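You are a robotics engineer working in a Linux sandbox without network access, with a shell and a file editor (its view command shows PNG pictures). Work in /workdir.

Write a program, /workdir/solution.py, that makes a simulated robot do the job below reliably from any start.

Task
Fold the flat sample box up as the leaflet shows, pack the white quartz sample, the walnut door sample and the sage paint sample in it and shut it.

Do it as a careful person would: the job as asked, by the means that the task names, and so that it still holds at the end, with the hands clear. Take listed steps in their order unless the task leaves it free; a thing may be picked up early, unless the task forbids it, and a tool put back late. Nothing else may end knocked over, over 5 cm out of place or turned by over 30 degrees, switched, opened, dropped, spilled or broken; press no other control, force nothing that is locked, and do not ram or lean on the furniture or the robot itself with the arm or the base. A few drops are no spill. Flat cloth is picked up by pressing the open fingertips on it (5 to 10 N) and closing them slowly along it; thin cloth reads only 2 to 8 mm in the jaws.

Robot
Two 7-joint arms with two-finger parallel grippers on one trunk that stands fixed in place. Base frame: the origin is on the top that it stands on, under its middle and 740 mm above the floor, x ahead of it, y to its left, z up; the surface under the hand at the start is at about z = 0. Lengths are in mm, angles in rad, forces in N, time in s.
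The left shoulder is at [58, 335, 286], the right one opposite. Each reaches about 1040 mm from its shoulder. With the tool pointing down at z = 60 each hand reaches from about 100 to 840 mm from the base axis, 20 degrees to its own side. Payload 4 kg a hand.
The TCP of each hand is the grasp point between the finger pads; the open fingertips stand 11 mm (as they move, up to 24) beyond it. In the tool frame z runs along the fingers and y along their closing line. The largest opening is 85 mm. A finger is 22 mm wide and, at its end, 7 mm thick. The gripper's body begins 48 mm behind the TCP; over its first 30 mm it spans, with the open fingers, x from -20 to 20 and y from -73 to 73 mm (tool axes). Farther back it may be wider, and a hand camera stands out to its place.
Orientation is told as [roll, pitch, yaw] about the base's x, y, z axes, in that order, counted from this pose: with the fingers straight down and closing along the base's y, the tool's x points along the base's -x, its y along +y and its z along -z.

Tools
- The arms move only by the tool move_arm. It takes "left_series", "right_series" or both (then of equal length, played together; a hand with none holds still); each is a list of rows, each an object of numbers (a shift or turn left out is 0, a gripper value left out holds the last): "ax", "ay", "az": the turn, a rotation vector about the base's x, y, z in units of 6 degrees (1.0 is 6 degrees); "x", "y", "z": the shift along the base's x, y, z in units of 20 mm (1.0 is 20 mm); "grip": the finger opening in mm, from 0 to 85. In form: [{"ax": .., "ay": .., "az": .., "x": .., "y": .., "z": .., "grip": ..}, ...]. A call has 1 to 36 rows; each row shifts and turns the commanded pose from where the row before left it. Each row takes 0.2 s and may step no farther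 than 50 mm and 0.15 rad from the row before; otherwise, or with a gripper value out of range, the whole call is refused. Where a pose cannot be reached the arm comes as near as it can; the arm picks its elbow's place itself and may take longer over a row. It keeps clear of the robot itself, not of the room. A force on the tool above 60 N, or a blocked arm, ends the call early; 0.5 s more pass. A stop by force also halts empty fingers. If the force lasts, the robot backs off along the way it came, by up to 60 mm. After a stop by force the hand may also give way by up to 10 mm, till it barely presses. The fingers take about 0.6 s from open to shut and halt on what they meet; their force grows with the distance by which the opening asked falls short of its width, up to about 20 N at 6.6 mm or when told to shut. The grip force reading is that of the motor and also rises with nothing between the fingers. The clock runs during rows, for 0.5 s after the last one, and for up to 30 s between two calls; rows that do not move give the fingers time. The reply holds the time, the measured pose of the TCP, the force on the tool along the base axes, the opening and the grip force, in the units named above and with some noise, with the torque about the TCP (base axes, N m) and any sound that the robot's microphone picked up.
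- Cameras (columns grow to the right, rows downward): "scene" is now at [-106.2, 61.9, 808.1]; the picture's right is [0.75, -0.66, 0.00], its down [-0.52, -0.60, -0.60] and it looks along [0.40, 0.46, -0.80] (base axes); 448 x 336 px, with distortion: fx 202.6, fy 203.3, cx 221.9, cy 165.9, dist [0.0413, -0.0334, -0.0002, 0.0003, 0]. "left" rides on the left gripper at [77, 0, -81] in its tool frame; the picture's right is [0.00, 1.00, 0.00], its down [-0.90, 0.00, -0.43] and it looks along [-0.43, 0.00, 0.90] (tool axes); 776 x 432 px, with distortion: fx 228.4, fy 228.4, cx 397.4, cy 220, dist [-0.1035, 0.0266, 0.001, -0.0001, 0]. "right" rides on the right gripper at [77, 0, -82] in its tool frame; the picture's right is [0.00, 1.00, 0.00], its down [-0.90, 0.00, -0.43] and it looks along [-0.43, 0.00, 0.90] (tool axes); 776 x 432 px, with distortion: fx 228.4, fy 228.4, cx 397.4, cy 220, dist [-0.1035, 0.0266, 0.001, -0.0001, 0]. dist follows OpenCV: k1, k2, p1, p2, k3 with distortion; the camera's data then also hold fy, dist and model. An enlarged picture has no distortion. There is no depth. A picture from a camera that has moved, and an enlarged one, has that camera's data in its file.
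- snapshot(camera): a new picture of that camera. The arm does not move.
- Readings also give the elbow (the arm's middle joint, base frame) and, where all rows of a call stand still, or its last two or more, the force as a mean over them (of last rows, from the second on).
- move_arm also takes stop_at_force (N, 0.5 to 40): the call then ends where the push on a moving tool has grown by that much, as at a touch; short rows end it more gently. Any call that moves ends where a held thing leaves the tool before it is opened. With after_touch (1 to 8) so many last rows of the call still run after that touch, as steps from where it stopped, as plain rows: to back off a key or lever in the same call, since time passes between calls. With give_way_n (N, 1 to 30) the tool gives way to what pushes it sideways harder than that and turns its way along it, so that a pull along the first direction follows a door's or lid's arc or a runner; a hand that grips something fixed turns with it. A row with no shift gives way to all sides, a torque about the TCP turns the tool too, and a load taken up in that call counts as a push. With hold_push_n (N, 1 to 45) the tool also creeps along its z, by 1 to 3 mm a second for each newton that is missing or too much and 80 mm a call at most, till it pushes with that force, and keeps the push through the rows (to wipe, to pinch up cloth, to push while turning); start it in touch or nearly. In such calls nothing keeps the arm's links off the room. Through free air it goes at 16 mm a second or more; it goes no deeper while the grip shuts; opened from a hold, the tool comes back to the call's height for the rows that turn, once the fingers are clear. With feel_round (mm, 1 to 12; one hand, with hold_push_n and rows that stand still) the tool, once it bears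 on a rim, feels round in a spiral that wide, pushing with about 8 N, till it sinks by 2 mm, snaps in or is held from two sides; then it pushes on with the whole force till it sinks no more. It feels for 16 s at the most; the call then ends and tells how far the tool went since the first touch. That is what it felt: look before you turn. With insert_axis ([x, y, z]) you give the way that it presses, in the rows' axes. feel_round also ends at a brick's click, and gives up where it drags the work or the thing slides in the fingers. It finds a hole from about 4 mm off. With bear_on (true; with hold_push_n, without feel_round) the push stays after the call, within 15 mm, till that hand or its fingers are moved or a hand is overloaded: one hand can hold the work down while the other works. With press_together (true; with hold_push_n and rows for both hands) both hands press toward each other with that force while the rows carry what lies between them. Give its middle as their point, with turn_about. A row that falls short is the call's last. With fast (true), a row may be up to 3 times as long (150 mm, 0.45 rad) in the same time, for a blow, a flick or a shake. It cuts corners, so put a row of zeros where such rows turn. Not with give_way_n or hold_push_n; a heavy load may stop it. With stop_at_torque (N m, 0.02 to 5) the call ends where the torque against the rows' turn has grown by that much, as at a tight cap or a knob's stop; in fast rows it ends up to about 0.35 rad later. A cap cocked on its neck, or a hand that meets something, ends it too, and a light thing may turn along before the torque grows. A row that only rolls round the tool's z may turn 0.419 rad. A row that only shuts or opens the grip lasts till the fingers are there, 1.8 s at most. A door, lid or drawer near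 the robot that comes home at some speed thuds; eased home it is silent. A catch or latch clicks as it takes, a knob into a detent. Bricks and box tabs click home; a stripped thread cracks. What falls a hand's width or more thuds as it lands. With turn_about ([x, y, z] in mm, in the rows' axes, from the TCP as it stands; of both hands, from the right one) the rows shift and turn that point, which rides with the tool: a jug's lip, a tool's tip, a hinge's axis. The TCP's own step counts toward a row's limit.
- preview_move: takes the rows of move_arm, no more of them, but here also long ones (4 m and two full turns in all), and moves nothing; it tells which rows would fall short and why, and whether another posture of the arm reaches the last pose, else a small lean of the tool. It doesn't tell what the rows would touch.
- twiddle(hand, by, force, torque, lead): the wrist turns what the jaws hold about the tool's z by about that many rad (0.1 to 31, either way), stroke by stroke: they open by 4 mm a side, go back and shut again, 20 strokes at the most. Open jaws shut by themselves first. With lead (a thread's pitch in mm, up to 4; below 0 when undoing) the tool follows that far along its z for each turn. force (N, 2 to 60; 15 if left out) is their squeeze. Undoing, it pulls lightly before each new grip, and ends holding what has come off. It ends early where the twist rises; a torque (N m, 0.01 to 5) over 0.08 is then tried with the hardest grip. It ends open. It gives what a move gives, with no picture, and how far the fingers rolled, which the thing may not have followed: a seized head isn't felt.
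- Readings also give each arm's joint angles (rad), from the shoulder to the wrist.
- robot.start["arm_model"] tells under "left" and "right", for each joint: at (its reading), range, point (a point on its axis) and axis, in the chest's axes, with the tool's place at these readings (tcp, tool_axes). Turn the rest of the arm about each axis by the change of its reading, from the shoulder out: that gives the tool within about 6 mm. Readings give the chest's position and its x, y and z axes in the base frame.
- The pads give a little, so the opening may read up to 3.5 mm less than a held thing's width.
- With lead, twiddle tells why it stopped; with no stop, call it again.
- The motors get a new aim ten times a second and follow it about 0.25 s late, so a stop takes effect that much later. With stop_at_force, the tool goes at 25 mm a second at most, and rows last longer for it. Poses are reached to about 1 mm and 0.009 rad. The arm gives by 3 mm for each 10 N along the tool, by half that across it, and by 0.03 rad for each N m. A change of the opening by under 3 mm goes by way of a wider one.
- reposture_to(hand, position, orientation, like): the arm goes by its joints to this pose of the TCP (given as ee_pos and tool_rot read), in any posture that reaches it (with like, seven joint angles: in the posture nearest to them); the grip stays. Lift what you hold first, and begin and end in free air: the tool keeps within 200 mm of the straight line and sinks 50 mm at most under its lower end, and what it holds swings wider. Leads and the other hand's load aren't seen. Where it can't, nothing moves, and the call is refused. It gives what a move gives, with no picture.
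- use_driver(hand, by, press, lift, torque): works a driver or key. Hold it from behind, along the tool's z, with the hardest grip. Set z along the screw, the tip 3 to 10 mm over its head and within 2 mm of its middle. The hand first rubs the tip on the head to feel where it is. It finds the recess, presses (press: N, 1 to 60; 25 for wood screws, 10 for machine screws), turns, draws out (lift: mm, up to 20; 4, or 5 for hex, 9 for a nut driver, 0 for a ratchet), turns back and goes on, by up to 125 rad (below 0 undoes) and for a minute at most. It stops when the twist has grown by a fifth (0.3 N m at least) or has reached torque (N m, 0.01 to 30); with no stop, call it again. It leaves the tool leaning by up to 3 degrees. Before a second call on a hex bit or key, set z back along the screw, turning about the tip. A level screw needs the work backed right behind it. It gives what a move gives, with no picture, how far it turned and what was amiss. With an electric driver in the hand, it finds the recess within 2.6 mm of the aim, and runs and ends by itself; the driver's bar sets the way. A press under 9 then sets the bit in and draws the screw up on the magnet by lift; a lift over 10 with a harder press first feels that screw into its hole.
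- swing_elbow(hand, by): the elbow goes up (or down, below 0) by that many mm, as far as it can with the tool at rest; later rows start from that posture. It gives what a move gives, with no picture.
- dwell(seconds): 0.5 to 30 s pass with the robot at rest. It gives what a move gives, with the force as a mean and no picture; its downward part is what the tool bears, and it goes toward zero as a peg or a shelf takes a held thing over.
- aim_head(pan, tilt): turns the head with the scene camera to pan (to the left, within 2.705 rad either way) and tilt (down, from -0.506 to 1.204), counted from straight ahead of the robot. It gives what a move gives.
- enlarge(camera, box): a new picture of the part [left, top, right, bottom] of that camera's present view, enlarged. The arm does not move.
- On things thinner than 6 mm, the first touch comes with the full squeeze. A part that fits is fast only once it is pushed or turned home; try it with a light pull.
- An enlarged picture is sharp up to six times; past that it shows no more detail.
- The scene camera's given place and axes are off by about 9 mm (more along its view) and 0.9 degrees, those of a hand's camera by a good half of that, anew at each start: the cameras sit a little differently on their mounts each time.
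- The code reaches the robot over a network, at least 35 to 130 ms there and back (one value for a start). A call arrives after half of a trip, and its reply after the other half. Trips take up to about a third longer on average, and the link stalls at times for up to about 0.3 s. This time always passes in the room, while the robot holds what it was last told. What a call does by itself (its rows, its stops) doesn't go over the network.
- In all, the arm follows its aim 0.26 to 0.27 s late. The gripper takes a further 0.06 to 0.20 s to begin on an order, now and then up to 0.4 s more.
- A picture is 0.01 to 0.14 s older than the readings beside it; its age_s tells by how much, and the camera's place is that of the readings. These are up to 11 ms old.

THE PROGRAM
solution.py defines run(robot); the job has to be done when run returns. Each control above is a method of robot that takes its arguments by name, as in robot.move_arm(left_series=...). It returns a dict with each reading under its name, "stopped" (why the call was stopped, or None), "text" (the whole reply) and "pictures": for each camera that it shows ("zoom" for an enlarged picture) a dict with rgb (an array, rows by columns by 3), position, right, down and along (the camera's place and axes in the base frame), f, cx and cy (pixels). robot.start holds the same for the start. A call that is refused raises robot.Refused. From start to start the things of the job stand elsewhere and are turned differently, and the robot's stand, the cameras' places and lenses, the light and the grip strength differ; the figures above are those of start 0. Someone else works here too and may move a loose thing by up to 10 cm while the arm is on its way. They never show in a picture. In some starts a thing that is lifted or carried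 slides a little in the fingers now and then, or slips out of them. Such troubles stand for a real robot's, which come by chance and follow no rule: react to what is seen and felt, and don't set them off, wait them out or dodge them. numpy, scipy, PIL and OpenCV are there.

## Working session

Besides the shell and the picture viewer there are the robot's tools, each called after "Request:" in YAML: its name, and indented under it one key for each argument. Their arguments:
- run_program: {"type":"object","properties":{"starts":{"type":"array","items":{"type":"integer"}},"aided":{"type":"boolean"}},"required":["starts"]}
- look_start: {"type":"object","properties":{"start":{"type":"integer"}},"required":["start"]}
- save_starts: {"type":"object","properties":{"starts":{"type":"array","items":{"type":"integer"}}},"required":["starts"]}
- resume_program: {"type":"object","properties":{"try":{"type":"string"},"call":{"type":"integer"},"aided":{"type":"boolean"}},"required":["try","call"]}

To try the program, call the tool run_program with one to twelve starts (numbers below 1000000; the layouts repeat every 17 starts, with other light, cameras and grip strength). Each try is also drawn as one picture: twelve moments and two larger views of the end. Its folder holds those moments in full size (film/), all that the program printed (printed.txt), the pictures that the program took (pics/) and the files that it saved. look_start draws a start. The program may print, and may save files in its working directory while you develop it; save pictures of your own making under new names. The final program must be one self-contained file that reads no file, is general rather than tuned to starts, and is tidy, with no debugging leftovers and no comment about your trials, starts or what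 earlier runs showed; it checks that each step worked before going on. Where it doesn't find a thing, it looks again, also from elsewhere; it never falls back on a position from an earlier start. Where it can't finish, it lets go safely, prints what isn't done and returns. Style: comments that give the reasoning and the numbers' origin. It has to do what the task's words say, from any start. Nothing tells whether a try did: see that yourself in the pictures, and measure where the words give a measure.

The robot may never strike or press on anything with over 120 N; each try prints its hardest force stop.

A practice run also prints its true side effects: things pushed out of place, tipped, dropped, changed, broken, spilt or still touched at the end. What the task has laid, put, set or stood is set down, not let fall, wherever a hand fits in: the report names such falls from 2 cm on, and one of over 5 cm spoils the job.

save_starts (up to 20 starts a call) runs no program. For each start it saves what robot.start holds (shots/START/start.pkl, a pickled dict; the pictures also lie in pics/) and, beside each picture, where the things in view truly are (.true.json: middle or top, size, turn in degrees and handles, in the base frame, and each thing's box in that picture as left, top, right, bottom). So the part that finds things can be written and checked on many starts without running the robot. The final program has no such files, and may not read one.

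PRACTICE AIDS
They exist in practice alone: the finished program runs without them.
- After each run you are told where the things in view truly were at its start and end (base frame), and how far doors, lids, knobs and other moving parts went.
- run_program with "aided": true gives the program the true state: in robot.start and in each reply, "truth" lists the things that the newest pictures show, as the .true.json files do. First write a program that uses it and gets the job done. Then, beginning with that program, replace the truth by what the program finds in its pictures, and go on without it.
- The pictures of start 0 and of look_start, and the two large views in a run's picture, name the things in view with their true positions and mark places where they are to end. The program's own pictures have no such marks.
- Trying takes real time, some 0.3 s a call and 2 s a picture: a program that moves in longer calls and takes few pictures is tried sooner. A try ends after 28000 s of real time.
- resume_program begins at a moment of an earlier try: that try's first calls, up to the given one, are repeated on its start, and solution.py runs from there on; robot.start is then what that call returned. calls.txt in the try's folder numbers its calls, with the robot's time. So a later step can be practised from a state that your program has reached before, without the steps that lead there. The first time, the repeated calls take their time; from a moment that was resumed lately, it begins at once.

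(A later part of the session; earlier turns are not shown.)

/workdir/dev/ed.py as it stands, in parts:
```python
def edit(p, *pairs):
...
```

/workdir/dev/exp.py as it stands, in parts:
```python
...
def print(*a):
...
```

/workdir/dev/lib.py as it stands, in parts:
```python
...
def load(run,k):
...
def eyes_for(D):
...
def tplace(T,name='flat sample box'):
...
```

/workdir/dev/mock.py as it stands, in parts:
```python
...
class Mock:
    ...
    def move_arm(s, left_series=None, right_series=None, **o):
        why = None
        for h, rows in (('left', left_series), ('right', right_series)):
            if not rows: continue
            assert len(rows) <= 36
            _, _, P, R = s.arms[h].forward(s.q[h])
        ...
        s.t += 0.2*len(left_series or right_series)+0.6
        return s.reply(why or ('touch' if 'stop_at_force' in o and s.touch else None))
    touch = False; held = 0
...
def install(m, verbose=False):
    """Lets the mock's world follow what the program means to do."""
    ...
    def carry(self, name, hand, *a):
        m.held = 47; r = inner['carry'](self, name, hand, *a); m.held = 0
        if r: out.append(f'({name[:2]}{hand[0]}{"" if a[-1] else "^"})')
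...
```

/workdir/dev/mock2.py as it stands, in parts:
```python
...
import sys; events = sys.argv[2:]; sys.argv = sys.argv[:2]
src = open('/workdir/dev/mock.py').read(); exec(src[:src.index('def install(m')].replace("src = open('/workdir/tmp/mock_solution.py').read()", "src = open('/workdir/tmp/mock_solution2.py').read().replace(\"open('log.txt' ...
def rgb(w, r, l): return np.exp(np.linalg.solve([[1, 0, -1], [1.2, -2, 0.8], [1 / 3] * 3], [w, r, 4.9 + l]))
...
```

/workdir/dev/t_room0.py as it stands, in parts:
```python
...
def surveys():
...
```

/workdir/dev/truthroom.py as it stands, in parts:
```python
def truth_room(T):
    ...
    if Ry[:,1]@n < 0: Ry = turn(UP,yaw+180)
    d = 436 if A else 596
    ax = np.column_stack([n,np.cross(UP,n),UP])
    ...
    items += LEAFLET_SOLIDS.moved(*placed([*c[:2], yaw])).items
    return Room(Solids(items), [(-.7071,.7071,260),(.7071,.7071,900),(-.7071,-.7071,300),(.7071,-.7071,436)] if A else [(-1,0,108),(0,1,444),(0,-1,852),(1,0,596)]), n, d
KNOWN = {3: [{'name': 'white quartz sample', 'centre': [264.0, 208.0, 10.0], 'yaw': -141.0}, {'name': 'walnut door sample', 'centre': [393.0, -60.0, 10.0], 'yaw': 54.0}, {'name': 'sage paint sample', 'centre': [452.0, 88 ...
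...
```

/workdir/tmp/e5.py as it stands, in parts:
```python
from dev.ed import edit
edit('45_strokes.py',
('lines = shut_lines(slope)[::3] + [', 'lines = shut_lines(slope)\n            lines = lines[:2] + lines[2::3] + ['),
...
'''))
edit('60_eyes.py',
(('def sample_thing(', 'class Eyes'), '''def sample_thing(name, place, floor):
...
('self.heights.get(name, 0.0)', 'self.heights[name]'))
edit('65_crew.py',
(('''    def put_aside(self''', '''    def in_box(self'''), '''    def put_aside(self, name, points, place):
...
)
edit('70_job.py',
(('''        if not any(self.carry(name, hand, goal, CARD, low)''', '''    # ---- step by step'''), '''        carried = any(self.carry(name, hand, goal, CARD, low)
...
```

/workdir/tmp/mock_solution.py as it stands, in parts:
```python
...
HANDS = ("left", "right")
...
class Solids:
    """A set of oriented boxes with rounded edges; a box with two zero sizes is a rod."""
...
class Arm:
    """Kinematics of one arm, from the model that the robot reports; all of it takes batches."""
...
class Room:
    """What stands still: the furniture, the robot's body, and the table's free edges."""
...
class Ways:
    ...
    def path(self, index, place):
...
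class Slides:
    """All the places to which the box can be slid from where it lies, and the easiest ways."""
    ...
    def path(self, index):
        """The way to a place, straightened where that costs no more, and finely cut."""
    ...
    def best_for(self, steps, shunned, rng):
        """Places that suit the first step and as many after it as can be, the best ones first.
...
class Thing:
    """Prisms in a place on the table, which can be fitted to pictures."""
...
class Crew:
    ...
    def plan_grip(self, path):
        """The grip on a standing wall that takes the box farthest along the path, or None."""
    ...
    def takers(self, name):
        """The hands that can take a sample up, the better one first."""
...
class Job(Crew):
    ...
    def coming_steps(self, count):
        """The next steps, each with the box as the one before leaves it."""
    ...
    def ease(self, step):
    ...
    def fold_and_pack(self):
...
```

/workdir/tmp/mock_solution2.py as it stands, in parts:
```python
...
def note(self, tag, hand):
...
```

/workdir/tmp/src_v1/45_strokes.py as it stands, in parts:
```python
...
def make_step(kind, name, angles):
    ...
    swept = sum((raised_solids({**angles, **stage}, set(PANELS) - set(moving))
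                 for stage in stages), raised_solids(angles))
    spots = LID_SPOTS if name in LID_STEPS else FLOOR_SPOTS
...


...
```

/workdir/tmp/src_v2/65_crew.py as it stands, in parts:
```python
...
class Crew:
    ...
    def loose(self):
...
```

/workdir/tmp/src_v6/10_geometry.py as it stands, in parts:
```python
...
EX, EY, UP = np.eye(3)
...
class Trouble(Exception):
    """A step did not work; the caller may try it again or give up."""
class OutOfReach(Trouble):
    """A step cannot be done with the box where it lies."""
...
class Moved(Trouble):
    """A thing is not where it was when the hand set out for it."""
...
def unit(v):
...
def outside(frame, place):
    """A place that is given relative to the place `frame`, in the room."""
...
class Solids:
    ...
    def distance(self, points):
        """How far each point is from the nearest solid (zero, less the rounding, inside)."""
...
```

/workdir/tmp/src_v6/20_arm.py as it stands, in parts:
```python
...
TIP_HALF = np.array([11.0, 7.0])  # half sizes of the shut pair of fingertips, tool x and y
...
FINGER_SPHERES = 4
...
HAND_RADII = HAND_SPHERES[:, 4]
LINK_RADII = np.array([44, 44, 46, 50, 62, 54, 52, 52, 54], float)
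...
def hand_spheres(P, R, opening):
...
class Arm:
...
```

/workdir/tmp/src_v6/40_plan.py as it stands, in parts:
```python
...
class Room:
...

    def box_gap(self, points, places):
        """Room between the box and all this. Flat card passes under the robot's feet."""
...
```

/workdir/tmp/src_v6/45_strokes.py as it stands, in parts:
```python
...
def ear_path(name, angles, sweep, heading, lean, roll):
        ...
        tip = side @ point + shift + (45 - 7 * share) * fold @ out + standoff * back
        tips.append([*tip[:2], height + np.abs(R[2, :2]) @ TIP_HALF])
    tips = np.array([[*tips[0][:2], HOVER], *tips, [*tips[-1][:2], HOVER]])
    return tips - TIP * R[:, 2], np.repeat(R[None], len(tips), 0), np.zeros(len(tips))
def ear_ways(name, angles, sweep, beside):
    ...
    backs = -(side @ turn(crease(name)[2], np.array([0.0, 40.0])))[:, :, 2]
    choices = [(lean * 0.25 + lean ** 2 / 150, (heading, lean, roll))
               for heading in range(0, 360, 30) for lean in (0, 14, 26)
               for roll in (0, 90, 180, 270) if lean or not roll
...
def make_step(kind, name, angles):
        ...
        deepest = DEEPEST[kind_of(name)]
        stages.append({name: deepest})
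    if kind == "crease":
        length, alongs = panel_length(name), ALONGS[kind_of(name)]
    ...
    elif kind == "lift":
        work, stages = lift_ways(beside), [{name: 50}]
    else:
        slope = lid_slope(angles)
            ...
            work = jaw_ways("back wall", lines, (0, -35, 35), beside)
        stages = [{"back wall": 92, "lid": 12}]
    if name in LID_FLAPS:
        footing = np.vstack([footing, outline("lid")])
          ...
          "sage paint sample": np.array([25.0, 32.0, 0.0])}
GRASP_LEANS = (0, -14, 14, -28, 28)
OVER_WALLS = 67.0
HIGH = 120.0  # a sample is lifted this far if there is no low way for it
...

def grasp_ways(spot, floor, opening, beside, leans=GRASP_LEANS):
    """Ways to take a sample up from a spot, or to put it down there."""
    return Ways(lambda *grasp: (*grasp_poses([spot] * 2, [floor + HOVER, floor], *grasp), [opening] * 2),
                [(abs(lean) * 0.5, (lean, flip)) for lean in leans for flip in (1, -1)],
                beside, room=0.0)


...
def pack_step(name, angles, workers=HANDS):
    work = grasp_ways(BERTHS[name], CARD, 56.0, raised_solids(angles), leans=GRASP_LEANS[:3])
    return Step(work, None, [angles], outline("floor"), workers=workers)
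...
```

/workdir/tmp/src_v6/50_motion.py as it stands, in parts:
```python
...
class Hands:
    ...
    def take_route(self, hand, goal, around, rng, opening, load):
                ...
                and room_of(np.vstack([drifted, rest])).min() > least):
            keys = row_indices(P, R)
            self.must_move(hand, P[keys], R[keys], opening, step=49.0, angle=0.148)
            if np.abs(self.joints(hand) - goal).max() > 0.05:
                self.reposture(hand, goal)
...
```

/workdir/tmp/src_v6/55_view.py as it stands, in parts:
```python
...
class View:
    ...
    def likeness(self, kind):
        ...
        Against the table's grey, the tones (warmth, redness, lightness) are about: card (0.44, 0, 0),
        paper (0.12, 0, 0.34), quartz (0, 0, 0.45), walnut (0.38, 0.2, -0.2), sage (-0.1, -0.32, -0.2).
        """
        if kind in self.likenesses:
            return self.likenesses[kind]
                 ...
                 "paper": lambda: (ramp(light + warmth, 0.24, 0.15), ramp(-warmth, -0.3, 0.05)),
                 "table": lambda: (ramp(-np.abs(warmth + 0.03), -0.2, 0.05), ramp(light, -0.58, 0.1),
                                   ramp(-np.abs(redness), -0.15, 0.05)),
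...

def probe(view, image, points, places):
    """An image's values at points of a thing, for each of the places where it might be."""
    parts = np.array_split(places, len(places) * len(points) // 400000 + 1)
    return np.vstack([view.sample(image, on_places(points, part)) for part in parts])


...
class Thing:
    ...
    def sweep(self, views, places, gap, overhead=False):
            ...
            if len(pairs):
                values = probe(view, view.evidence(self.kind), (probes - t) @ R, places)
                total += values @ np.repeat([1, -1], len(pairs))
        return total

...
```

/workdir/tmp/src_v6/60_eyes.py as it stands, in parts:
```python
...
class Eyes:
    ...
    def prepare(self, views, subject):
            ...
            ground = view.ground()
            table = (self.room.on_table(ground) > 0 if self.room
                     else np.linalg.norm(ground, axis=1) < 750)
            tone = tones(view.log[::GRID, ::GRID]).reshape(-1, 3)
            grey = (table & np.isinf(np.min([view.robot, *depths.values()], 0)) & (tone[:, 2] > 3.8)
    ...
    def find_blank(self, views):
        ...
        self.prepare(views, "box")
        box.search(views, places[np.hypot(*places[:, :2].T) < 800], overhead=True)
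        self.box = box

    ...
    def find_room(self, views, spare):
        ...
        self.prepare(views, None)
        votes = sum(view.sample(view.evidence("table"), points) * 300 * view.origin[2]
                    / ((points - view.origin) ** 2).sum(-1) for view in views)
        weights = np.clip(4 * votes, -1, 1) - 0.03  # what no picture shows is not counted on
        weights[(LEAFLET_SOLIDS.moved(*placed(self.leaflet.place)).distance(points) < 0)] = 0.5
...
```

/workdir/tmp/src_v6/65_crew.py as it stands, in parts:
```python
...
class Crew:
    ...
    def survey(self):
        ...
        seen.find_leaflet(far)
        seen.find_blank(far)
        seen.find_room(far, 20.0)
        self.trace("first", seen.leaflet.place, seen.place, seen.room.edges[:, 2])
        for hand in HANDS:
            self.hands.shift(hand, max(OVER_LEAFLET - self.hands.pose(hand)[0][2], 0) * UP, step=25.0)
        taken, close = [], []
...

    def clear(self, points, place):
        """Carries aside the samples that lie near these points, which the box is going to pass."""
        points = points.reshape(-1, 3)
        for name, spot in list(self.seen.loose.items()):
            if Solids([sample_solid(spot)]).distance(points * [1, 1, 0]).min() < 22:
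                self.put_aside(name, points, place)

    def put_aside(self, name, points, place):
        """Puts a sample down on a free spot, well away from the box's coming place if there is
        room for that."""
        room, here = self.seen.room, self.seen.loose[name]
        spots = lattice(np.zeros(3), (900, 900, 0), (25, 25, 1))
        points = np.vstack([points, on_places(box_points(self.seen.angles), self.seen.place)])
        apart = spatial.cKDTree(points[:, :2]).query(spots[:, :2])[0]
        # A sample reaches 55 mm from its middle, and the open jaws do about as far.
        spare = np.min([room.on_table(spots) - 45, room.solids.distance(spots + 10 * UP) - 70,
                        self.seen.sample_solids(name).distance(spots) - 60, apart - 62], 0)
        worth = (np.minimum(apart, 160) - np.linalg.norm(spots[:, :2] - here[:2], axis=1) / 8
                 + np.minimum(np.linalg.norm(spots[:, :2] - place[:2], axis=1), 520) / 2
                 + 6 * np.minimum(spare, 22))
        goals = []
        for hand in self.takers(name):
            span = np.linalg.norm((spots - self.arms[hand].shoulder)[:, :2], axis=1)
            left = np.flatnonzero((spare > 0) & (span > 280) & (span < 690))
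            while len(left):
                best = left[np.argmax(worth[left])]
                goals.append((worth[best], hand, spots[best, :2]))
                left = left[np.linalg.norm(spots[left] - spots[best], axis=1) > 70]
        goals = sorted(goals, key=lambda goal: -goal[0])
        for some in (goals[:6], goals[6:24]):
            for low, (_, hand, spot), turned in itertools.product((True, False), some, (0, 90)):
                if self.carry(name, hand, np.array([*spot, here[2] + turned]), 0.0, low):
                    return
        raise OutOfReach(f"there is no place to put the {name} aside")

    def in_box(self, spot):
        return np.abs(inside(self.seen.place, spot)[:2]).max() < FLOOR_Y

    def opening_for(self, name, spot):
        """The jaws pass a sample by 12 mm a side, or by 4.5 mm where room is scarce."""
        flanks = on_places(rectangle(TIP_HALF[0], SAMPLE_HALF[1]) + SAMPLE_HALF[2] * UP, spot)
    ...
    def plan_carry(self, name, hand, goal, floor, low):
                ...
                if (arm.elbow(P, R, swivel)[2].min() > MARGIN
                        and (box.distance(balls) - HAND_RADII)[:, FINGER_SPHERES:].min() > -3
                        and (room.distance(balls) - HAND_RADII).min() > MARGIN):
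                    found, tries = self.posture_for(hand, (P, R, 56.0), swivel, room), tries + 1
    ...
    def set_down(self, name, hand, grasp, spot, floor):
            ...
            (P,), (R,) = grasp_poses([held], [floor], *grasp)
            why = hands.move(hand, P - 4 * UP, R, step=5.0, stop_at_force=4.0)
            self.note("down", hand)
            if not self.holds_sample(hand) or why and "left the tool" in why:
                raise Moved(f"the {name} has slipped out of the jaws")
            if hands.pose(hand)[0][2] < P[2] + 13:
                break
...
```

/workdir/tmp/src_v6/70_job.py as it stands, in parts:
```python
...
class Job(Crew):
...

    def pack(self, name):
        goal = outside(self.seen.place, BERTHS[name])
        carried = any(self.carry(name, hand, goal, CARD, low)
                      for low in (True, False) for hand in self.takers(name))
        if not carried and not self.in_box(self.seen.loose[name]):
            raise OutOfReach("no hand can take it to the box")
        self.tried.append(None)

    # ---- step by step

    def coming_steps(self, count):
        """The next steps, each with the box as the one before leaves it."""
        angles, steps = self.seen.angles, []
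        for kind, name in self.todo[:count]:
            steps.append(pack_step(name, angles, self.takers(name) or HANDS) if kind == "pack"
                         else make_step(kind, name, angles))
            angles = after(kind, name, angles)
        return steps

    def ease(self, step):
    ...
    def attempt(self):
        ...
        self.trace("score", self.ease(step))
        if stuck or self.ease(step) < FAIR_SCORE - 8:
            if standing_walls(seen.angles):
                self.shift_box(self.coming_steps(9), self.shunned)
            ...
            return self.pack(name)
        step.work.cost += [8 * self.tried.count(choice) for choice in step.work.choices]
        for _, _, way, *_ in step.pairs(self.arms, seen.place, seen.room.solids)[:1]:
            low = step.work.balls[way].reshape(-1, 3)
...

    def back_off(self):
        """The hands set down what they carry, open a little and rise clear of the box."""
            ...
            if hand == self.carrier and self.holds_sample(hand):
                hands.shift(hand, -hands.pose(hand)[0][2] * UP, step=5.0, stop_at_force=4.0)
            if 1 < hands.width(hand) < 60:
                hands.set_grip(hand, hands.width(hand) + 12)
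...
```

```bash
cd /workdir; cat > tmp/e1.py <<'E'
from dev.ed import edit
edit('55_view.py',
('''def probe(view, image, points, places):
    """An image's values at points of a thing, for each of the places where it might be."""
    parts = np.array_split(places, len(places) * len(points) // 400000 + 1)
    return np.vstack([view.sample(image, on_places(points, part)) for part in parts])
''','''def probe(view, image, points, weights, places):
    """A weighted sum of an image's values at points of a thing, for each place where it might be."""
    parts = np.array_split(places, len(places) * len(points) // 50000 + 1)
    return np.concatenate([view.sample(image, on_places(points, part)) @ weights for part in parts])
'''),
('''                values = probe(view, view.evidence(self.kind), (probes - t) @ R, places)
                total += values @ np.repeat([1, -1], len(pairs))
''','''                total += probe(view, view.evidence(self.kind), (probes - t) @ R,
                               np.repeat([1, -1], len(pairs)), places)
'''),
('''        paper (0.12, 0, 0.34), quartz (0, 0, 0.45), walnut (0.38, 0.2, -0.2), sage (-0.1, -0.32, -0.2).
''','''        paper (0.12, 0, 0.34), quartz (0, 0, 0.45), walnut (0.38, 0.2, -0.2), sage (-0.1, -0.32, -0.2).
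        Shadows on the table go down to a lightness of -0.35; the grey carpet below has -0.6.
'''),
('ramp(light, -0.58, 0.1)','ramp(light, -0.42, 0.08)'))
edit('60_eyes.py',
('''            table = (self.room.on_table(ground) > 0 if self.room
                     else np.linalg.norm(ground, axis=1) < 750)
''','''            # The robot stands on the table: till the edges are known, the grey round it counts.
            table = self.room.on_table(ground) > 0 if self.room else np.linalg.norm(ground, axis=1) < 450
'''),
('''        box.search(views, places[np.hypot(*places[:, :2].T) < 800], overhead=True)
''','''        box.search(views, places[self.room.on_table(places) > 30], overhead=True)
'''),
('''        votes = sum(view.sample(view.evidence("table"), points) * 300 * view.origin[2]
                    / ((points - view.origin) ** 2).sum(-1) for view in views)
''','''        votes = 0
        for view in views:
            evidence = view.evidence("table")
            if not self.box:  # what has the card's colour may then be the blank, a floor or a wall
                evidence = evidence * (view.likeness("card") < 0)
            votes += view.sample(evidence, points) * 300 * view.origin[2] / ((points - view.origin) ** 2).sum(-1)
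'''))
edit('65_crew.py',
('''        seen.find_blank(far)
        seen.find_room(far, 20.0)
''','''        seen.find_room(far, 20.0)
        seen.find_blank(far)
        seen.find_room(far, 20.0)
'''))
E
dev/py tmp/e1.py; cat > dev/t_room1.py <<'E'
from dev.t_room0 import *
import resource
for n,(run,k,V) in enumerate(surveys()):
    if n%2!=int(sys.argv[1]): continue
    t0=time.time(); e=eyes_for(V); vs=[view_of(e,d) for d in V[:6]]; T=V[5]['truth']
    e.find_leaflet(vs); e.find_room(vs,20.); r0=e.room.edges[:,2].copy(); e.find_blank(vs); e.find_room(vs,20.); r1=e.room.edges[:,2].copy()
    lf=T['sample box leaflet']; el=err(e.leaflet.place,np.array([*lf['centre'][:2],lf['yaw']]),180); eb=err(e.place,tplace(T))
    more=[view_of(e,d) for d in V[6:12] if d['camera']!='scene']; e.box.place=tplace(T); e.follow_leaflet(vs+more); e.find_room(vs+more,0.)
    print(run,k,k%17,'leaf',el.round(),'blank',eb.round(),r0,r1,e.room.edges[:,2],round(np.degrees(np.arctan2(*e.room.edges[3,1::-1])),1),round(time.time()-t0),resource.getrusage(0).ru_maxrss//1024,flush=True)
E
dev/py dev/t_room1.py 0 > tmp/a0.txt & dev/py dev/t_room1.py 1 > tmp/a1.txt; wait; sort -k3n tmp/a0.txt tmp/a1.txt
```

```text
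061 0 0 leaf [-3. -4.  1.] blank [-4. -2.  1.] [ 996. 1204.  268.  772.] [996. 300. 260. 436.] [1004.  300.  260.  436.] -45.3 24 307
063 34 0 leaf [-3.  1. -0.] blank [1. 3. 1.] [ 996. 1204.  260.  548.] [996. 292. 260. 436.] [996. 292. 260. 436.] -45.0 21 396
063 35 1 leaf [11. -7. -1.] blank [-6. -6.  1.] [ 468. 1204.  116.  596.] [444. 860. 108. 596.] [444. 860. 108. 588.] 0.1 18 400
061 2 2 leaf [-8. 10. -2.] blank [-6.  6. -2.] [ 956. 1108.  276.  572.] [956. 332. 276. 420.] [948. 332. 268. 420.] -45.5 23 371
063 36 2 leaf [ 2.  0. -0.] blank [-1.  1.  0.] [ 948. 1204.  260.  508.] [948. 348. 260. 436.] [948. 348. 260. 436.] -45.0 22 396
063 37 3 leaf [-12.   4.  -2.] blank [-12.   8.   0.] [ 404. 1204.   68.  644.] [404. 868.  68. 636.] [404. 876.  68. 636.] 0.3 18 450
061 4 4 leaf [2. 5. 0.] blank [ 3.  5. -0.] [1004. 1204.  268.  748.] [1004.  292.  260.  428.] [996. 292. 260. 428.] -45.3 26 372
063 38 4 leaf [12.  0.  0.] blank [3. 0. 1.] [1012. 1204.  260.  468.] [1012.  308.  260.  444.] [1012.  308.  260.  444.] -44.5 21 403
063 39 5 leaf [-4. -4.  0.] blank [-6.  2.  1.] [ 996. 1204.  316.  484.] [996. 300. 260. 436.] [996. 300. 260. 436.] -44.9 20 450
063 40 6 leaf [ 1. -1.  0.] blank [-5. -3.  2.] [ 908. 1204.  268.  588.] [900. 404. 252. 444.] [908. 404. 260. 436.] -44.9 21 409
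061 7 7 leaf [ 7. -2. -0.] blank [ 7.  1. -0.] [ 900. 1204.  260.  700.] [900. 404. 252. 444.] [900. 404. 260. 436.] -45.1 24 380
063 42 8 leaf [-3.  6. -2.] blank [-6.  1. -1.] [964. 972. 268. 556.] [988. 284. 276. 412.] [988. 284. 268. 420.] -45.8 21 450
061 9 9 leaf [  6. -10.  -0.] blank [ 8. -7.  0.] [1004. 1188.  260.  756.] [1004.  308.  260.  444.] [1004.  308.  260.  444.] -45.2 24 396
061 11 11 leaf [-3. -6. -1.] blank [-1. -2. -0.] [ 996. 1140.  268.  860.] [996. 300. 260. 428.] [996. 300. 260. 436.] -45.3 25 314
063 45 11 leaf [-13.   9.  -1.] blank [-6.  3. -2.] [ 996. 1204.  276.  540.] [996. 284. 276. 420.] [996. 284. 276. 412.] -45.9 20 409
063 46 12 leaf [ 1. -9. -0.] blank [ 9. -2.  1.] [988. 572. 252. 460.] [988. 308. 252. 444.] [996. 308. 252. 444.] -44.7 18 450
063 30 13 leaf [ 8. -2. -0.] blank [4. 2. 0.] [ 996. 1020.  276.  692.] [1004.  300.  260.  444.] [1004.  300.  260.  444.] -44.8 24 400
063 49 15 leaf [-2.  2.  0.] blank [-6.  6.  0.] [1012. 1116.  276.  452.] [1012.  292.  276.  436.] [1012.  292.  268.  436.] -45.4 22 409
```

```bash
cd /workdir; cat > tmp/e2.py <<'E'
from dev.ed import edit
edit('60_eyes.py',
('''        votes = 0
        for view in views:
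            evidence = view.evidence("table")
            if not self.box:  # what has the card's colour may then be the blank, a floor or a wall
                evidence = evidence * (view.likeness("card") < 0)
            votes += view.sample(evidence, points) * 300 * view.origin[2] / ((points - view.origin) ** 2).sum(-1)
        weights = np.clip(4 * votes, -1, 1) - 0.03  # what no picture shows is not counted on
''','''        grey, brown = (sum(view.sample(view.evidence(kind), points) * 1200 * view.origin[2]
                           / ((points - view.origin) ** 2).sum(-1) for view in views)
                       for kind in ("table", "card"))
        weights = np.clip(grey, -1, 1) - 0.03  # what no picture shows is not counted on
        if not self.box:  # what is brown may then be the blank as well as a floor or a wall
            weights[brown > 0] = -0.25
'''))
E
dev/py tmp/e2.py; dev/py dev/t_room1.py 0 > tmp/a0.txt & dev/py dev/t_room1.py 1 > tmp/a1.txt; wait; sort -k3n tmp/a0.txt tmp/a1.txt | cut -d' ' -f1-3,8- | cut -c1-110
cat > dev/replay.py <<'E'
"""A Job on the kinematic mock, in a state that a real try has saved."""
import sys; sys.path.insert(0,'/workdir/dev')
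from mock import *
def records(run,k):
    out=[]
    with open(f'/workdir/runs/{run}_start{k}/data.pkl','rb') as f:
        while True:
            try: d=pickle.load(f)
            except Exception: break
            if d['tag']!='view': out.append(d)
    return out
def resumed(run,k,t,tag='==',verbose=True):
    d=min((d for d in records(run,k) if d['tag']==tag),key=lambda d:abs(d['time']-t)); st=d['state']
    m=Mock(0); m.k=k; m.start={**st['start'],**st['reply']}; m.arms={h:Arm(st['start'],h) for h in HANDS}; m.wall=600
    m.q={h:np.array(st['reply'][h+'_joint angles']) for h in HANDS}; m.w=dict(st['grip']); m.F={h:np.array(st['reply'][h+'_ft_force']) for h in HANDS}
    m.out=install(m,verbose); job=Job(m); e=job.seen; Job.survey=lambda s:None
    e.room=Room(Solids(st['furniture']),st['edges']); e.box=Thing(BOX_PRISMS,'card',panel_frames,st['place'],st['angles'])
    e.loose,e.packed,e.heights,job.todo,job.holder,job.hands.clicks=st['loose'],st['packed'],st['heights'],st['todo'],st['holder'],st['clicks']
    return m,job
if __name__=='__main__':
    m,job=resumed(sys.argv[1],int(sys.argv[2]),float(sys.argv[3])); job.fold_and_pack(); print(*m.out)
E
cat dev/src/*.py dev/truthroom.py > tmp/mock_solution.py
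cat > dev/t_d.py <<'E'
from dev.replay import *
m,job=resumed('063',42,1112); e=job.seen; print(e.place,e.loose,job.takers('walnut door sample'),job.takers('sage paint sample'),e.room.edges,{k:round(v) for k,v in e.angles.items()})
steps=job.coming_steps(9); print([job.ease(s) for s in steps])
sl=Slides(e.room,job.arms,e.angles,e.place,Solids(map(sample_solid,e.loose.values())))
print(sl.gaps[sl.start],np.isfinite(sl.costs).sum())
for i in itertools.islice(sl.best_for(steps,[],job.rng),12):
    p=sl.path(i); g=job.plan_grip(p); print(p[-1],len(p),g and len(g[-1])-4)
E
dev/py dev/t_d.py
```

```text
061 0 0 1.] blank [-4. -2.  1.] [ 996. 1204.  260.  468.] [996. 300. 260. 436.] [1004.  300.  260.  436.] -45.
063 34 0 -0.] blank [1. 3. 1.] [ 996. 1204.  252.  452.] [996. 292. 260. 436.] [996. 292. 260. 436.] -45.0 24 
063 35 1 blank [-6. -6.  1.] [ 444. 1084.  108.  596.] [444. 860. 108. 596.] [444. 860. 108. 588.] 0.1 22 409
061 2 2 blank [-6.  6. -2.] [ 948. 1068.  276.  436.] [956. 332. 276. 420.] [948. 332. 268. 420.] -45.5 22 379
063 36 2 0. -0.] blank [-1.  1.  0.] [ 948. 1204.  260.  452.] [948. 348. 260. 436.] [948. 348. 260. 436.] -45
063 37 3 4.  -2.] blank [-12.   8.   0.] [404. 868.  68. 636.] [404. 868.  68. 636.] [404. 876.  68. 636.] 0.3
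061 4 4 blank [ 3.  5. -0.] [ 996. 1204.  252.  484.] [1004.  292.  260.  436.] [996. 292. 260. 428.] -45.3 23
063 38 4  0.] blank [3. 0. 1.] [1012. 1180.  260.  452.] [1012.  308.  260.  444.] [1012.  308.  260.  444.] -
063 39 5 0.] blank [-6.  2.  1.] [ 996. 1188.  260.  444.] [996. 300. 260. 436.] [996. 300. 260. 436.] -44.9 2
063 40 6  0.] blank [-5. -3.  2.] [ 908. 1204.  252.  468.] [900. 404. 252. 444.] [908. 404. 260. 436.] -44.9 
061 7 7 -0.] blank [ 7.  1. -0.] [ 892. 1204.  252.  476.] [900. 404. 252. 444.] [900. 404. 260. 436.] -45.1 2
063 42 8 -2.] blank [-6.  1. -1.] [988. 284. 276. 420.] [988. 284. 276. 412.] [988. 284. 268. 420.] -45.8 19 4
061 9 9 -10.  -0.] blank [ 8. -7.  0.] [1004.  308.  268.  444.] [1004.  308.  260.  444.] [1004.  308.  260. 
061 11 11 blank [-1. -2. -0.] [ 996. 1100.  260.  436.] [996. 300. 260. 428.] [996. 300. 260. 436.] -45.3 25 3
063 45 11 9.  -1.] blank [-6.  3. -2.] [ 996. 1188.  276.  484.] [996. 284. 276. 420.] [996. 284. 276. 412.] -
063 46 12 -0.] blank [ 9. -2.  1.] [988. 308. 252. 444.] [988. 308. 252. 444.] [996. 308. 252. 444.] -44.7 19 
063 30 13 -0.] blank [4. 2. 0.] [1004.  300.  260.  444.] [1004.  300.  260.  444.] [1004.  300.  260.  444.] 
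063 49 15  0.] blank [-6.  6.  0.] [1012. 1116.  276.  444.] [1012.  292.  276.  436.] [1012.  292.  268.  436
[ 320.4  293.  -125.5] {'walnut door sample': array([701.2, 451. , 127.6]), 'sage paint sample': array([125.4, -98.8,  72.9])} ['left'] ['left', 'right'] [[  0.7   0.7 996. ]
 [ -0.7  -0.7 300. ]
 [ -0.7   0.7 260. ]
 [  0.7  -0.7 436. ]] {'left side': 93, 'left front ear': 88, 'left back ear': 89, 'right side': 90, 'right front ear': 88, 'right back ear': 85, 'front wall': 92, 'wall top': 90, 'inner wall': 90, 'lid flap': 76, 'left lid wing': 100, 'right lid wing': 99, 'back wall': 32}
[-inf, np.float64(81.46646118164062), np.float64(78.07323608398437)]
34.044532775878906 21073
```

```bash
cd /workdir; cat > dev/t_d.py <<'E'
from dev.replay import *
m,job=resumed('063',42,1112); e=job.seen
for side in (88,90,92,93,95):
  a={**e.angles,'left side':side}; b=raised_solids(a)
  for n in BERTHS:
    o=[]
    for lean in GRASP_LEANS:
      for flip in (1,-1):
        P,R=grasp_poses([BERTHS[n]],[CARD],lean,flip); balls=hand_spheres(P,R,56.)
        f=(np.minimum(b.distance(balls),balls[...,2])-HAND_RADII)[0,FINGER_SPHERES:]; o.append(f'{f.min():.1f}/{f.argmin()+4}')
    print(side,n[:5],*o)
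E
dev/py dev/t_d.py; cat dev/src/30_box.py | sed -n 1,111p; for k in 36 38 40 46 30 49; do grep -E " down " runs/063_start$k/log.txt | tail -3 | cut -c1-110; done
```

```text
88 white 16.1/5 16.1/4 7.2/5 6.2/4 6.2/5 7.2/4 -2.2/5 -3.0/4 -3.0/5 -2.2/4
88 walnu 1.4/6 1.4/7 2.1/6 2.1/7 2.1/6 2.1/7 -0.2/6 -0.2/7 -0.2/6 -0.2/7
88 sage  0.5/7 0.5/6 1.2/7 1.2/6 1.2/7 1.2/6 -1.2/7 -1.2/6 -1.2/7 -1.2/6
90 white 15.5/5 15.5/4 5.6/5 6.2/4 6.2/5 5.6/4 -3.8/5 -3.0/4 -3.0/5 -3.8/4
90 walnu 0.4/6 0.4/7 1.1/6 1.1/7 1.1/6 1.1/7 -1.3/6 -1.3/7 -1.3/6 -1.3/7
90 sage  0.5/7 0.5/6 1.2/7 1.2/6 1.2/7 1.2/6 -1.2/7 -1.2/6 -1.2/7 -1.2/6
92 white 13.9/5 13.9/4 4.1/5 6.2/4 6.2/5 4.1/4 -5.4/5 -3.0/4 -3.0/5 -5.4/4
92 walnu -0.4/6 -0.4/7 0.3/6 0.3/7 0.3/6 0.3/7 -2.2/6 -2.2/7 -2.2/6 -2.2/7
92 sage  0.5/7 0.5/6 1.2/7 1.2/6 1.2/7 1.2/6 -1.2/7 -1.2/6 -1.2/7 -1.2/6
93 white 13.2/5 13.2/4 3.4/5 6.2/4 6.2/5 3.4/4 -5.9/5 -3.0/4 -3.0/5 -5.9/4
93 walnu -0.8/6 -0.8/7 -0.0/6 -0.0/7 -0.0/6 -0.0/7 -2.6/6 -2.6/7 -2.6/6 -2.6/7
93 sage  0.5/7 0.5/6 1.2/7 1.2/6 1.2/7 1.2/6 -1.2/7 -1.2/6 -1.2/7 -1.2/6
95 white 11.9/5 11.9/4 2.5/5 6.2/4 6.2/5 2.5/4 -6.6/5 -3.0/4 -3.0/5 -6.6/4
95 walnu -1.4/6 -1.4/7 -1.4/4 -1.4/5 -1.4/4 -1.4/5 -3.2/6 -3.2/7 -3.2/6 -3.2/7
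95 sage  0.5/7 0.5/6 1.2/7 1.2/6 1.2/7 1.2/6 -1.2/7 -1.2/6 -1.2/7 -1.2/6


# --------------------------------------------------------------------------- the box

# The blank, measured in pictures of it. Its frame: origin under the middle of the floor,
# x toward the front wall, z up. The card is 3 mm thick and creases in its middle plane.
CARD = 3.0
FLOOR_X, FLOOR_Y, WALL = 96.5, 91.5, 50.0
TOP_X, INNER_X, INNER_END = 147.7, 154.4, 201.0
LID_X, FLAP_X, FLAP_END = -147.6, -330.8, -373.4
LID_Y, WING_END = 87.7, 129.6
EAR_X, EAR = 93.0, 58.5
SIDES = {"left": -1, "right": 1}


def make_panels():
    """name: parent, a point of the crease, the way from it to the free edge, the outline."""
    def mirrored(half):
        return half + [(x, -y) for x, y in reversed(half)]

    panels = {
        "floor": (None, (0, 0), (1, 0), mirrored([(-FLOOR_X, FLOOR_Y), (FLOOR_X, FLOOR_Y)])),
        "front wall": ("floor", (FLOOR_X, 0), (1, 0),
                       mirrored([(FLOOR_X, FLOOR_Y), (TOP_X, FLOOR_Y)])),
        "wall top": ("front wall", (TOP_X, 0), (1, 0), mirrored([(TOP_X, 88), (INNER_X, 88)])),
        "inner wall": ("wall top", (INNER_X, 0), (1, 0),
                       mirrored([(INNER_X, 88), (INNER_END, 85.5)])),
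        "back wall": ("floor", (-FLOOR_X, 0), (-1, 0),
                      mirrored([(LID_X, FLOOR_Y), (-FLOOR_X, FLOOR_Y)])),
        "lid": ("back wall", (LID_X, 0), (-1, 0), mirrored([(FLAP_X, LID_Y), (LID_X, LID_Y)])),
        "lid flap": ("lid", (FLAP_X, 0), (-1, 0), mirrored([(FLAP_END, 69.5), (FLAP_X, 81.5)])),
    }
    for side, s in SIDES.items():
        hinge, edge = s * FLOOR_Y, s * (FLOOR_Y + WALL)
        panels[side + " side"] = ("floor", (0, hinge), (0, s), [
            (-EAR_X, hinge), (EAR_X, hinge), (EAR_X, edge), (-EAR_X, edge)])
        for end, e in (("front", 1), ("back", -1)):
            panels[f"{side} {end} ear"] = (side + " side", (e * EAR_X, s * 116), (e, 0), [
                (e * x, s * y) for x, y in [(EAR_X, 94), (EAR_X + EAR, 94), (EAR_X + EAR, 129),
                                            (133, 140), (EAR_X, 140)]])
        panels[side + " lid wing"] = ("lid", (-265, s * LID_Y), (0, s), [
            (x, s * y) for x, y in [(-154.5, LID_Y), (-156, 97), (-170, 112.5), (-201, WING_END),
                                    (-307, WING_END), (-324, LID_Y)]])
    return panels


PANELS = make_panels()
PANEL_NUMBER = {name: number for number, name in enumerate(PANELS)}
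EARS = [name for name in PANELS if name.endswith("ear")]
WINGS = [side + " lid wing" for side in SIDES]
ROLL = ["front wall", "wall top", "inner wall"]
LID_FLAPS = ["lid flap"] + WINGS
BACK, LID_LENGTH, LID_REACH = -LID_X - FLOOR_X, LID_X - FLAP_X, -FLAP_X - FLOOR_X


def crease(name):
    """A point of a panel's crease, the way to its free edge and the axis that folds it up."""
    _, point, out, _ = PANELS[name]
    out = np.array([*out, 0.0])
    return np.array([*point, CARD / 2]), out, np.cross(out, UP)


def riding_on(name):
    """The numbers of a panel and of all that hang on it."""
    return [PANEL_NUMBER[name]] + [number for other in PANELS if PANELS[other][0] == name
                                   for number in riding_on(other)]


def outline(name, height=CARD / 2):
    return np.array([(x, y, height) for x, y in PANELS[name][3]], float)


def panel_frames(angles):
    """For each panel the rotation and shift from its flat place to its folded one."""
    frames = {"floor": (np.eye(3), np.zeros(3))}
    for name, (parent, *_) in PANELS.items():
        if parent:
            point, _, axis = crease(name)
            R, t = frames[parent]
            fold = turn(axis, angles.get(name, 0.0))
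            frames[name] = (R @ fold, t + R @ (point - fold @ point))
    return frames


def raised_solids(angles, without=()):
    """The panels that stand off the table, in the box's frame."""
    items = []
    for name, (R, t) in panel_frames(angles).items():
        flat = outline(name)
        if name not in without and (flat @ R.T + t)[:, 2].max() > 6:
            low, high = flat.min(0), flat.max(0)
            items.append(solid(R @ (low + high) / 2 + t, (high - low) / 2, R, CARD / 2))
    return Solids(items)


def standing_walls(angles):
    """The walls by which a hand could take the box."""
    walls = [side + " side" for side in SIDES if 70 < angles.get(side + " side", 0) < 120]
    return walls + ["front wall"] * int(angles.get("wall top", 0) > 75)


def box_points(angles, spacing=22.0, names=PANELS):
    """Points all along the panels' edges, in the box's frame."""
    frames, points = panel_frames(angles), []
    for name in names:
        R, t = frames[name]
        corners = outline(name) @ R.T + t
        for a, b in zip(corners, np.roll(corners, -1, 0)):
            count = int(np.linalg.norm(b - a) / spacing) + 1
            points.append(np.linspace(a, b, count, endpoint=False))
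    return np.vstack(points)
 1220 down l tip=-58,1,12 e=0,0,0 F=0,0,-3 w=48 oF=0,0,-1 box=322,312,58t0 WH=289,263,148z13
 1262 down l tip=26,-33,8 e=0,0,0 F=-1,0,1 w=48 oF=-1,1,0 WA=363,317,-122z13
 1310 down l tip=26,33,11 e=0,0,0 F=1,0,0 w=48 oF=0,-1,1 SA=349,412,58z13
 1126 down l tip=-56,0,16 e=0,0,0 F=0,0,-2 w=48 oF=0,0,0 WH=291,234,157z13
 1162 down l tip=26,-32,11 e=0,0,0 F=1,0,1 w=48 oF=0,0,0 WA=232,169,67z13
 1195 down l tip=25,32,10 e=0,0,0 F=0,0,2 w=48 oF=0,-1,0 SA=291,146,68z13
 1158 down l tip=-57,2,8 e=0,0,0 F=0,0,-2 w=48 oF=0,0,1 WH=479,284,-88z13
 1213 down l tip=25,-32,11 e=0,0,0 F=1,0,1 w=48 oF=0,-1,0 WA=561,254,-179z13
 1239 down l tip=26,31,11 e=0,0,0 F=0,1,1 w=48 oF=0,0,1 SA=558,319,2z13
 1109 down l tip=-56,2,9 e=0,0,0 F=0,0,-3 w=48 oF=0,0,0 box=462,338,16t0 WH=407,323,107z13
 1139 down l tip=25,-32,11 e=0,0,0 F=1,0,1 w=48 oF=0,1,0 WA=493,314,17z13
 1170 down l tip=25,32,18 e=0,0,0 F=0,1,1 w=48 oF=0,1,0 SA=478,376,-163z13
 1203 down l tip=-57,-1,8 e=0,0,0 F=0,0,-2 w=48 oF=0,-1,0 WH=326,347,-28z13
 1274 down l tip=26,-31,12 e=0,0,0 F=0,1,1 w=48 oF=0,0,0 WA=391,406,-117z13
 1306 down l tip=27,31,9 e=0,0,0 F=0,0,0 w=48 oF=0,0,0 SA=335,433,-117z13
 1282 down l tip=-55,0,9 e=0,0,0 F=0,0,-2 w=48 oF=0,0,1 WH=419,447,-33z13
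 1322 down l tip=26,-32,10 e=0,0,0 F=0,-1,0 w=48 oF=0,1,1 WA=353,393,58z13
 1359 down l tip=23,32,11 e=0,0,0 F=1,1,1 w=48 oF=1,1,1 WA=354,393,58z13 SA=409,359,-122z13
```

```bash
cd /workdir; cat > tmp/e3.py <<'E'
from dev.ed import edit
edit('45_strokes.py',
('''        tips.append([*tip[:2], height + np.abs(R[2, :2]) @ TIP_HALF])
''','''        ends = fingers[::2]  # the corner that leads is at that height, and none is near the card
        tips.append([*tip[:2], max(height - ends[np.argmin(ends @ back), 2], 8 - ends[:, 2].min())])
'''),
('''    choices = [(lean * 0.25 + lean ** 2 / 150, (heading, lean, roll))
               for heading in range(0, 360, 30) for lean in (0, 14, 26)''','''    choices = [(lean * 0.25 + lean ** 2 / 80, (heading, lean, roll))
               for heading in range(0, 360, 30) for lean in (0, 14, 26)'''),
('''        stages.append({name: deepest})
''','''        stages = [{name: angle} for angle in (20, 40, 62, 90, deepest)]
'''),
('''        work, stages = lift_ways(beside), [{name: 50}]
''','''        work, stages = lift_ways(beside), [{name: 25}, {name: 50}]
'''),
('''        stages = [{"back wall": 92, "lid": 12}]
''','''        stages = [{"back wall": 62}, {"back wall": 92, "lid": 12}]
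'''),
('''def grasp_ways(spot, floor, opening, beside, leans=GRASP_LEANS):
    """Ways to take a sample up from a spot, or to put it down there."""
    return Ways(lambda *grasp: (*grasp_poses([spot] * 2, [floor + HOVER, floor], *grasp), [opening] * 2),
                [(abs(lean) * 0.5, (lean, flip)) for lean in leans for flip in (1, -1)],
                beside, room=0.0)
''','''def grasp_ways(spot, floor, opening, beside):
    """Ways to take a sample up from a spot, or to put it down there.

    In the box the hand leans little, and the spheres round its knuckles, which stand out beyond
    them, may graze a wall.
    """
    leans, room = ((0, -14, 14), -4.0) if floor else ((0, -14, 14, -28, 28), 0.0)
    return Ways(lambda *grasp: (*grasp_poses([spot] * 2, [floor + HOVER, floor], *grasp), [opening] * 2),
                [(abs(lean) * 0.5, (lean, flip)) for lean in leans for flip in (1, -1)], beside, room)
'''),
('GRASP_LEANS = (0, -14, 14, -28, 28)\n',''),
(', raised_solids(angles), leans=GRASP_LEANS[:3])',', raised_solids(angles))'))
edit('65_crew.py',
('''                        and (box.distance(balls) - HAND_RADII)[:, FINGER_SPHERES:].min() > -3
''','''                        and (box.distance(balls) - HAND_RADII)[:, FINGER_SPHERES:].min() > -5
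'''),
(('''    def clear(self, points, place):''','''    def in_box(self, spot):'''),'''    def clear(self, points, place):
        """Carries aside the samples that lie near these points, which the box is going to pass:
        if there is room for that, well away from its coming place."""
        points = points.reshape(-1, 3)

        def liking(spots):
            return (np.minimum(spatial.cKDTree(points[:, :2]).query(spots[:, :2])[0], 160)
                    + np.minimum(np.linalg.norm(spots[:, :2] - place[:2], axis=1), 520) / 2)

        for name, spot in list(self.seen.loose.items()):
            if Solids([sample_solid(spot)]).distance(points * [1, 1, 0]).min() < 22:
                self.relocate(name, liking, points)

    def bring_near(self, name, hand):
        """Puts a sample where this hand takes it with ease: at half an arm's length, in the open."""
        def liking(spots):
            span = np.linalg.norm((spots - self.arms[hand].shoulder)[:, :2], axis=1)
            room = self.seen.room.solids.distance(spots + 150 * UP)
            moved = np.linalg.norm((spots - self.seen.loose[name])[:, :2], axis=1)
            return np.minimum(room, 150) - np.clip(np.abs(span - 450) - 60, 0, None) * 2 + np.minimum(moved, 60)

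        self.relocate(name, liking)

    def relocate(self, name, liking, points=np.zeros((0, 3))):
        """Carries a sample to a well-liked free spot of the table, off the box and these points."""
        room, here = self.seen.room, self.seen.loose[name]
        spots = lattice(np.zeros(3), (900, 900, 0), (25, 25, 1))
        points = np.vstack([points, on_places(box_points(self.seen.angles), self.seen.place)])
        apart = spatial.cKDTree(points[:, :2]).query(spots[:, :2])[0]
        # A sample reaches 55 mm from its middle, and the open jaws do about as far.
        spare = np.min([room.on_table(spots) - 45, room.solids.distance(spots + 10 * UP) - 70,
                        self.seen.sample_solids(name).distance(spots) - 60, apart - 62], 0)
        spare[spatial.Delaunay(points[:, :2]).find_simplex(spots[:, :2]) >= 0] = -1
        worth = (liking(spots) - np.linalg.norm(spots[:, :2] - here[:2], axis=1) / 8
                 + 6 * np.minimum(spare, 22))
        goals = []
        for hand in self.takers(name):
            span = np.linalg.norm((spots - self.arms[hand].shoulder)[:, :2], axis=1)
            left = np.flatnonzero((spare > 0) & (span > 280) & (span < 690))
            while len(left):
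                best = left[np.argmax(worth[left])]
                goals.append((worth[best], hand, spots[best, :2]))
                left = left[np.linalg.norm(spots[left] - spots[best], axis=1) > 70]
        goals = sorted(goals, key=lambda goal: -goal[0])
        for some in (goals[:6], goals[6:24]):
            for low, (_, hand, spot), turned in itertools.product((True, False), some, (0, 90)):
                if self.carry(name, hand, np.array([*spot, here[2] + turned]), 0.0, low):
                    return
        raise OutOfReach(f"there is no other place for the {name}")

'''),
('''            why = hands.move(hand, P - 4 * UP, R, step=5.0, stop_at_force=4.0)
            self.note("down", hand)
            if not self.holds_sample(hand) or why and "left the tool" in why:
                raise Moved(f"the {name} has slipped out of the jaws")
''','''            why = hands.move(hand, P - 10 * UP, R, step=5.0, stop_at_force=4.0)
            self.note("down", hand)
            if not self.holds_sample(hand) or why and "left the tool" in why:
                raise Moved(f"the {name} has slipped out of the jaws")
            if not why:
                seen.room.cut_off(spot, seen.place)
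                raise Trouble(f"there is nothing under the {name}")
'''))
edit('40_plan.py',
('''    def box_gap(self, points, places):''','''    def cut_off(self, spot, inner):
        """Takes the table to end well short of this spot, as seen from a place on it."""
        edge = self.edges[np.argmax(self.edges[:, :2] @ (spot - inner)[:2])]
        edge[2] = min(edge[2], edge[:2] @ spot[:2] - 80)

    def box_gap(self, points, places):'''))
edit('50_motion.py',
('''            keys = row_indices(P, R)
            self.must_move(hand, P[keys], R[keys], opening, step=49.0, angle=0.148)
''','''            # Near things, the elbow is checked every few rows and put back if it has strayed.
            links = arm.spheres(drifted, 0)[:, len(HAND_RADII):]
            keys = row_indices(P, R)
            rows = 8 if (around.distance(links) - LINK_RADII).min() < 50 else len(keys)
            for part in np.array_split(keys, -(-len(keys) // rows)):
                self.must_move(hand, P[part], R[part], opening, step=49.0, angle=0.148)
                if part[-1] < keys[-1] and np.abs(self.joints(hand) - drifted[part[-1]]).max() > 0.1:
                    self.reposture(hand, drifted[part[-1]])
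'''))
edit('70_job.py',
(('''    def pack(self, name):''','''    # ---- step by step'''),'''    def pack(self, name):
        """Carries a sample to its berth; by way of a handier spot if no grasp suits both ends."""
        def packed():
            goal = outside(self.seen.place, BERTHS[name])
            return any(self.carry(name, hand, goal, CARD, low)
                       for low in (True, False) for hand in self.takers(name))

        if not packed() and not self.in_box(self.seen.loose[name]):
            scores = {hand: self.ease(pack_step(name, self.seen.angles, [hand])) for hand in HANDS}
            if max(scores.values()) < FAIR_SCORE:
                raise OutOfReach("no hand reaches into the box")
            self.bring_near(name, max(scores, key=scores.get))
            if name in self.missing:
                raise Moved(f"the {name} is not where it was put")
            if not packed():
                raise OutOfReach("no hand can take it to the box")
        self.tried.append(None)

'''),
('''        if stuck or self.ease(step) < FAIR_SCORE - 8:
''','''        if stuck or self.todo[0][0] != "pack" and self.ease(step) < FAIR_SCORE - 8:
'''),
('''        step.work.cost += [8 * self.tried.count(choice) for choice in step.work.choices]
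''','''        # A way's last choice only turns the hand round; else what has failed is tried differently.
        step.work.cost += [8 * sum(way[:-1] == choice[:-1] for way in self.tried) for choice in step.work.choices]
'''),
('''                hands.shift(hand, -hands.pose(hand)[0][2] * UP, step=5.0, stop_at_force=4.0)
''','''                self.lower_load(hand)
'''),
('''    def back_off(self):''','''    def lower_load(self, hand):
        """Lowers a sample till it bears on something; where nothing is there, nearer to the box."""
        for _ in range(6):
            P = self.hands.pose(hand)[0]
            if self.hands.move(hand, P * [1, 1, 0] + 8 * UP, step=5.0, stop_at_force=4.0):
                return
            P[2] = 50
            self.hands.move(hand, [P, P + 70 * unit((self.seen.place - P) * [1, 1, 0])], step=15.0)

    def back_off(self):'''))
E
dev/py tmp/e3.py; sed -i "s/r = inner\['carry'\](self, name, hand, \*a); m.held = 0/m.touch = 0; r = inner['carry'](self, name, hand, *a); m.held = 0/" dev/mock.py
python3 - <<'E'
s=open('/workdir/dev/mock.py').read()
s=s.replace("('touch' if 'stop_at_force' in o and s.touch else None)","('touch' if 'stop_at_force' in o and (s.touch or s.held == 47 and s.w[h] == 47) else None)").replace("m.touch = 0; ","")
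s=s.replace("        for h, rows in (('left', left_series), ('right', right_series)):\n            if not rows: continue\n","        for h, rows in [x for x in (('left', left_series), ('right', right_series)) if x[1]]:\n")
open('/workdir/dev/mock.py','w').write(s)
E
sed -i 's/\[(-1,0,108),(0,1,444),(0,-1,852),(1,0,596)\]/[(-1,0,704-d),(0,1,444 if d<600 else 404),(0,-1,860),(1,0,d)]/; s/d = 436 if A else 596/d = 436 if A else 596 if c[0]<400 else 636/' dev/truthroom.py
dev/mockall.sh 1 3 8 6
```

```text
3 cr2 (wal)r cr72 (whr) (sar) [342,-13,-324]l ea223l ea248l st266l ea281l ea325r st387r cr417l ro458 (whr) (war) [342,267,-272]l se601l cr630r cr679l cr744r li798r up832r pa879 (whr) pa912 (war^) pa962 (sar^) sh1009l The box is folded, packed and shut. calls 475 cpu 78
1 cr2 (sal)l cr71 (whr^) (war^) (sar) [54,-49,-67] [341,291,-94]r ea335l ea378l st400l ea412r ea459 !!the arms cannot get at it [281,331,-109]l st520l cr555r ro603r se645r cr665 [241,91,-132]l cr715l cr759r li806l up843l pa888 (whr^) pa937 (war^) pa980 (sar^) sh1022l The box is folded, packed and shut. calls 495 cpu 92
8 cr2 (whl)r cr73 (sal^) [537,-55,-28]l ea172l ea188l st211l ea222l ea244r st285r cr316l ro349l se393l cr415 [622,86,-28]r cr462r cr497l li546l up595r pa658 (whl) pa686 (wal) pa711 (sal^) sh748l The box is folded, packed and shut. calls 371 cpu 55
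6 cr2r cr39 (wal) (sal^) [515,72,-32]l ea177 !!the arms cannot get at it [472,-83,-122] (whl)l ea286l st311l ea319r ea366l st402r cr429r ro448r se490r cr517 [288,44,-160]l cr585l cr619r li657l up689l pa734 (whl^) pa769 (wal^) !!no hand can take it to the box [416,30,-160] !!the right arm finds no route [444,1,-137] !!the left arm finds no place to wait in [486,44,-137] !!the left arm finds no place to wait in [529,86,-137] !!the left arm finds no place to wait in [571,129,-137] !!the left arm finds no place to wait in [614,171,-137] (wal^) pa1047 (sal^) sh1108l The box is folded, packed and shut. calls 575 cpu 183
```

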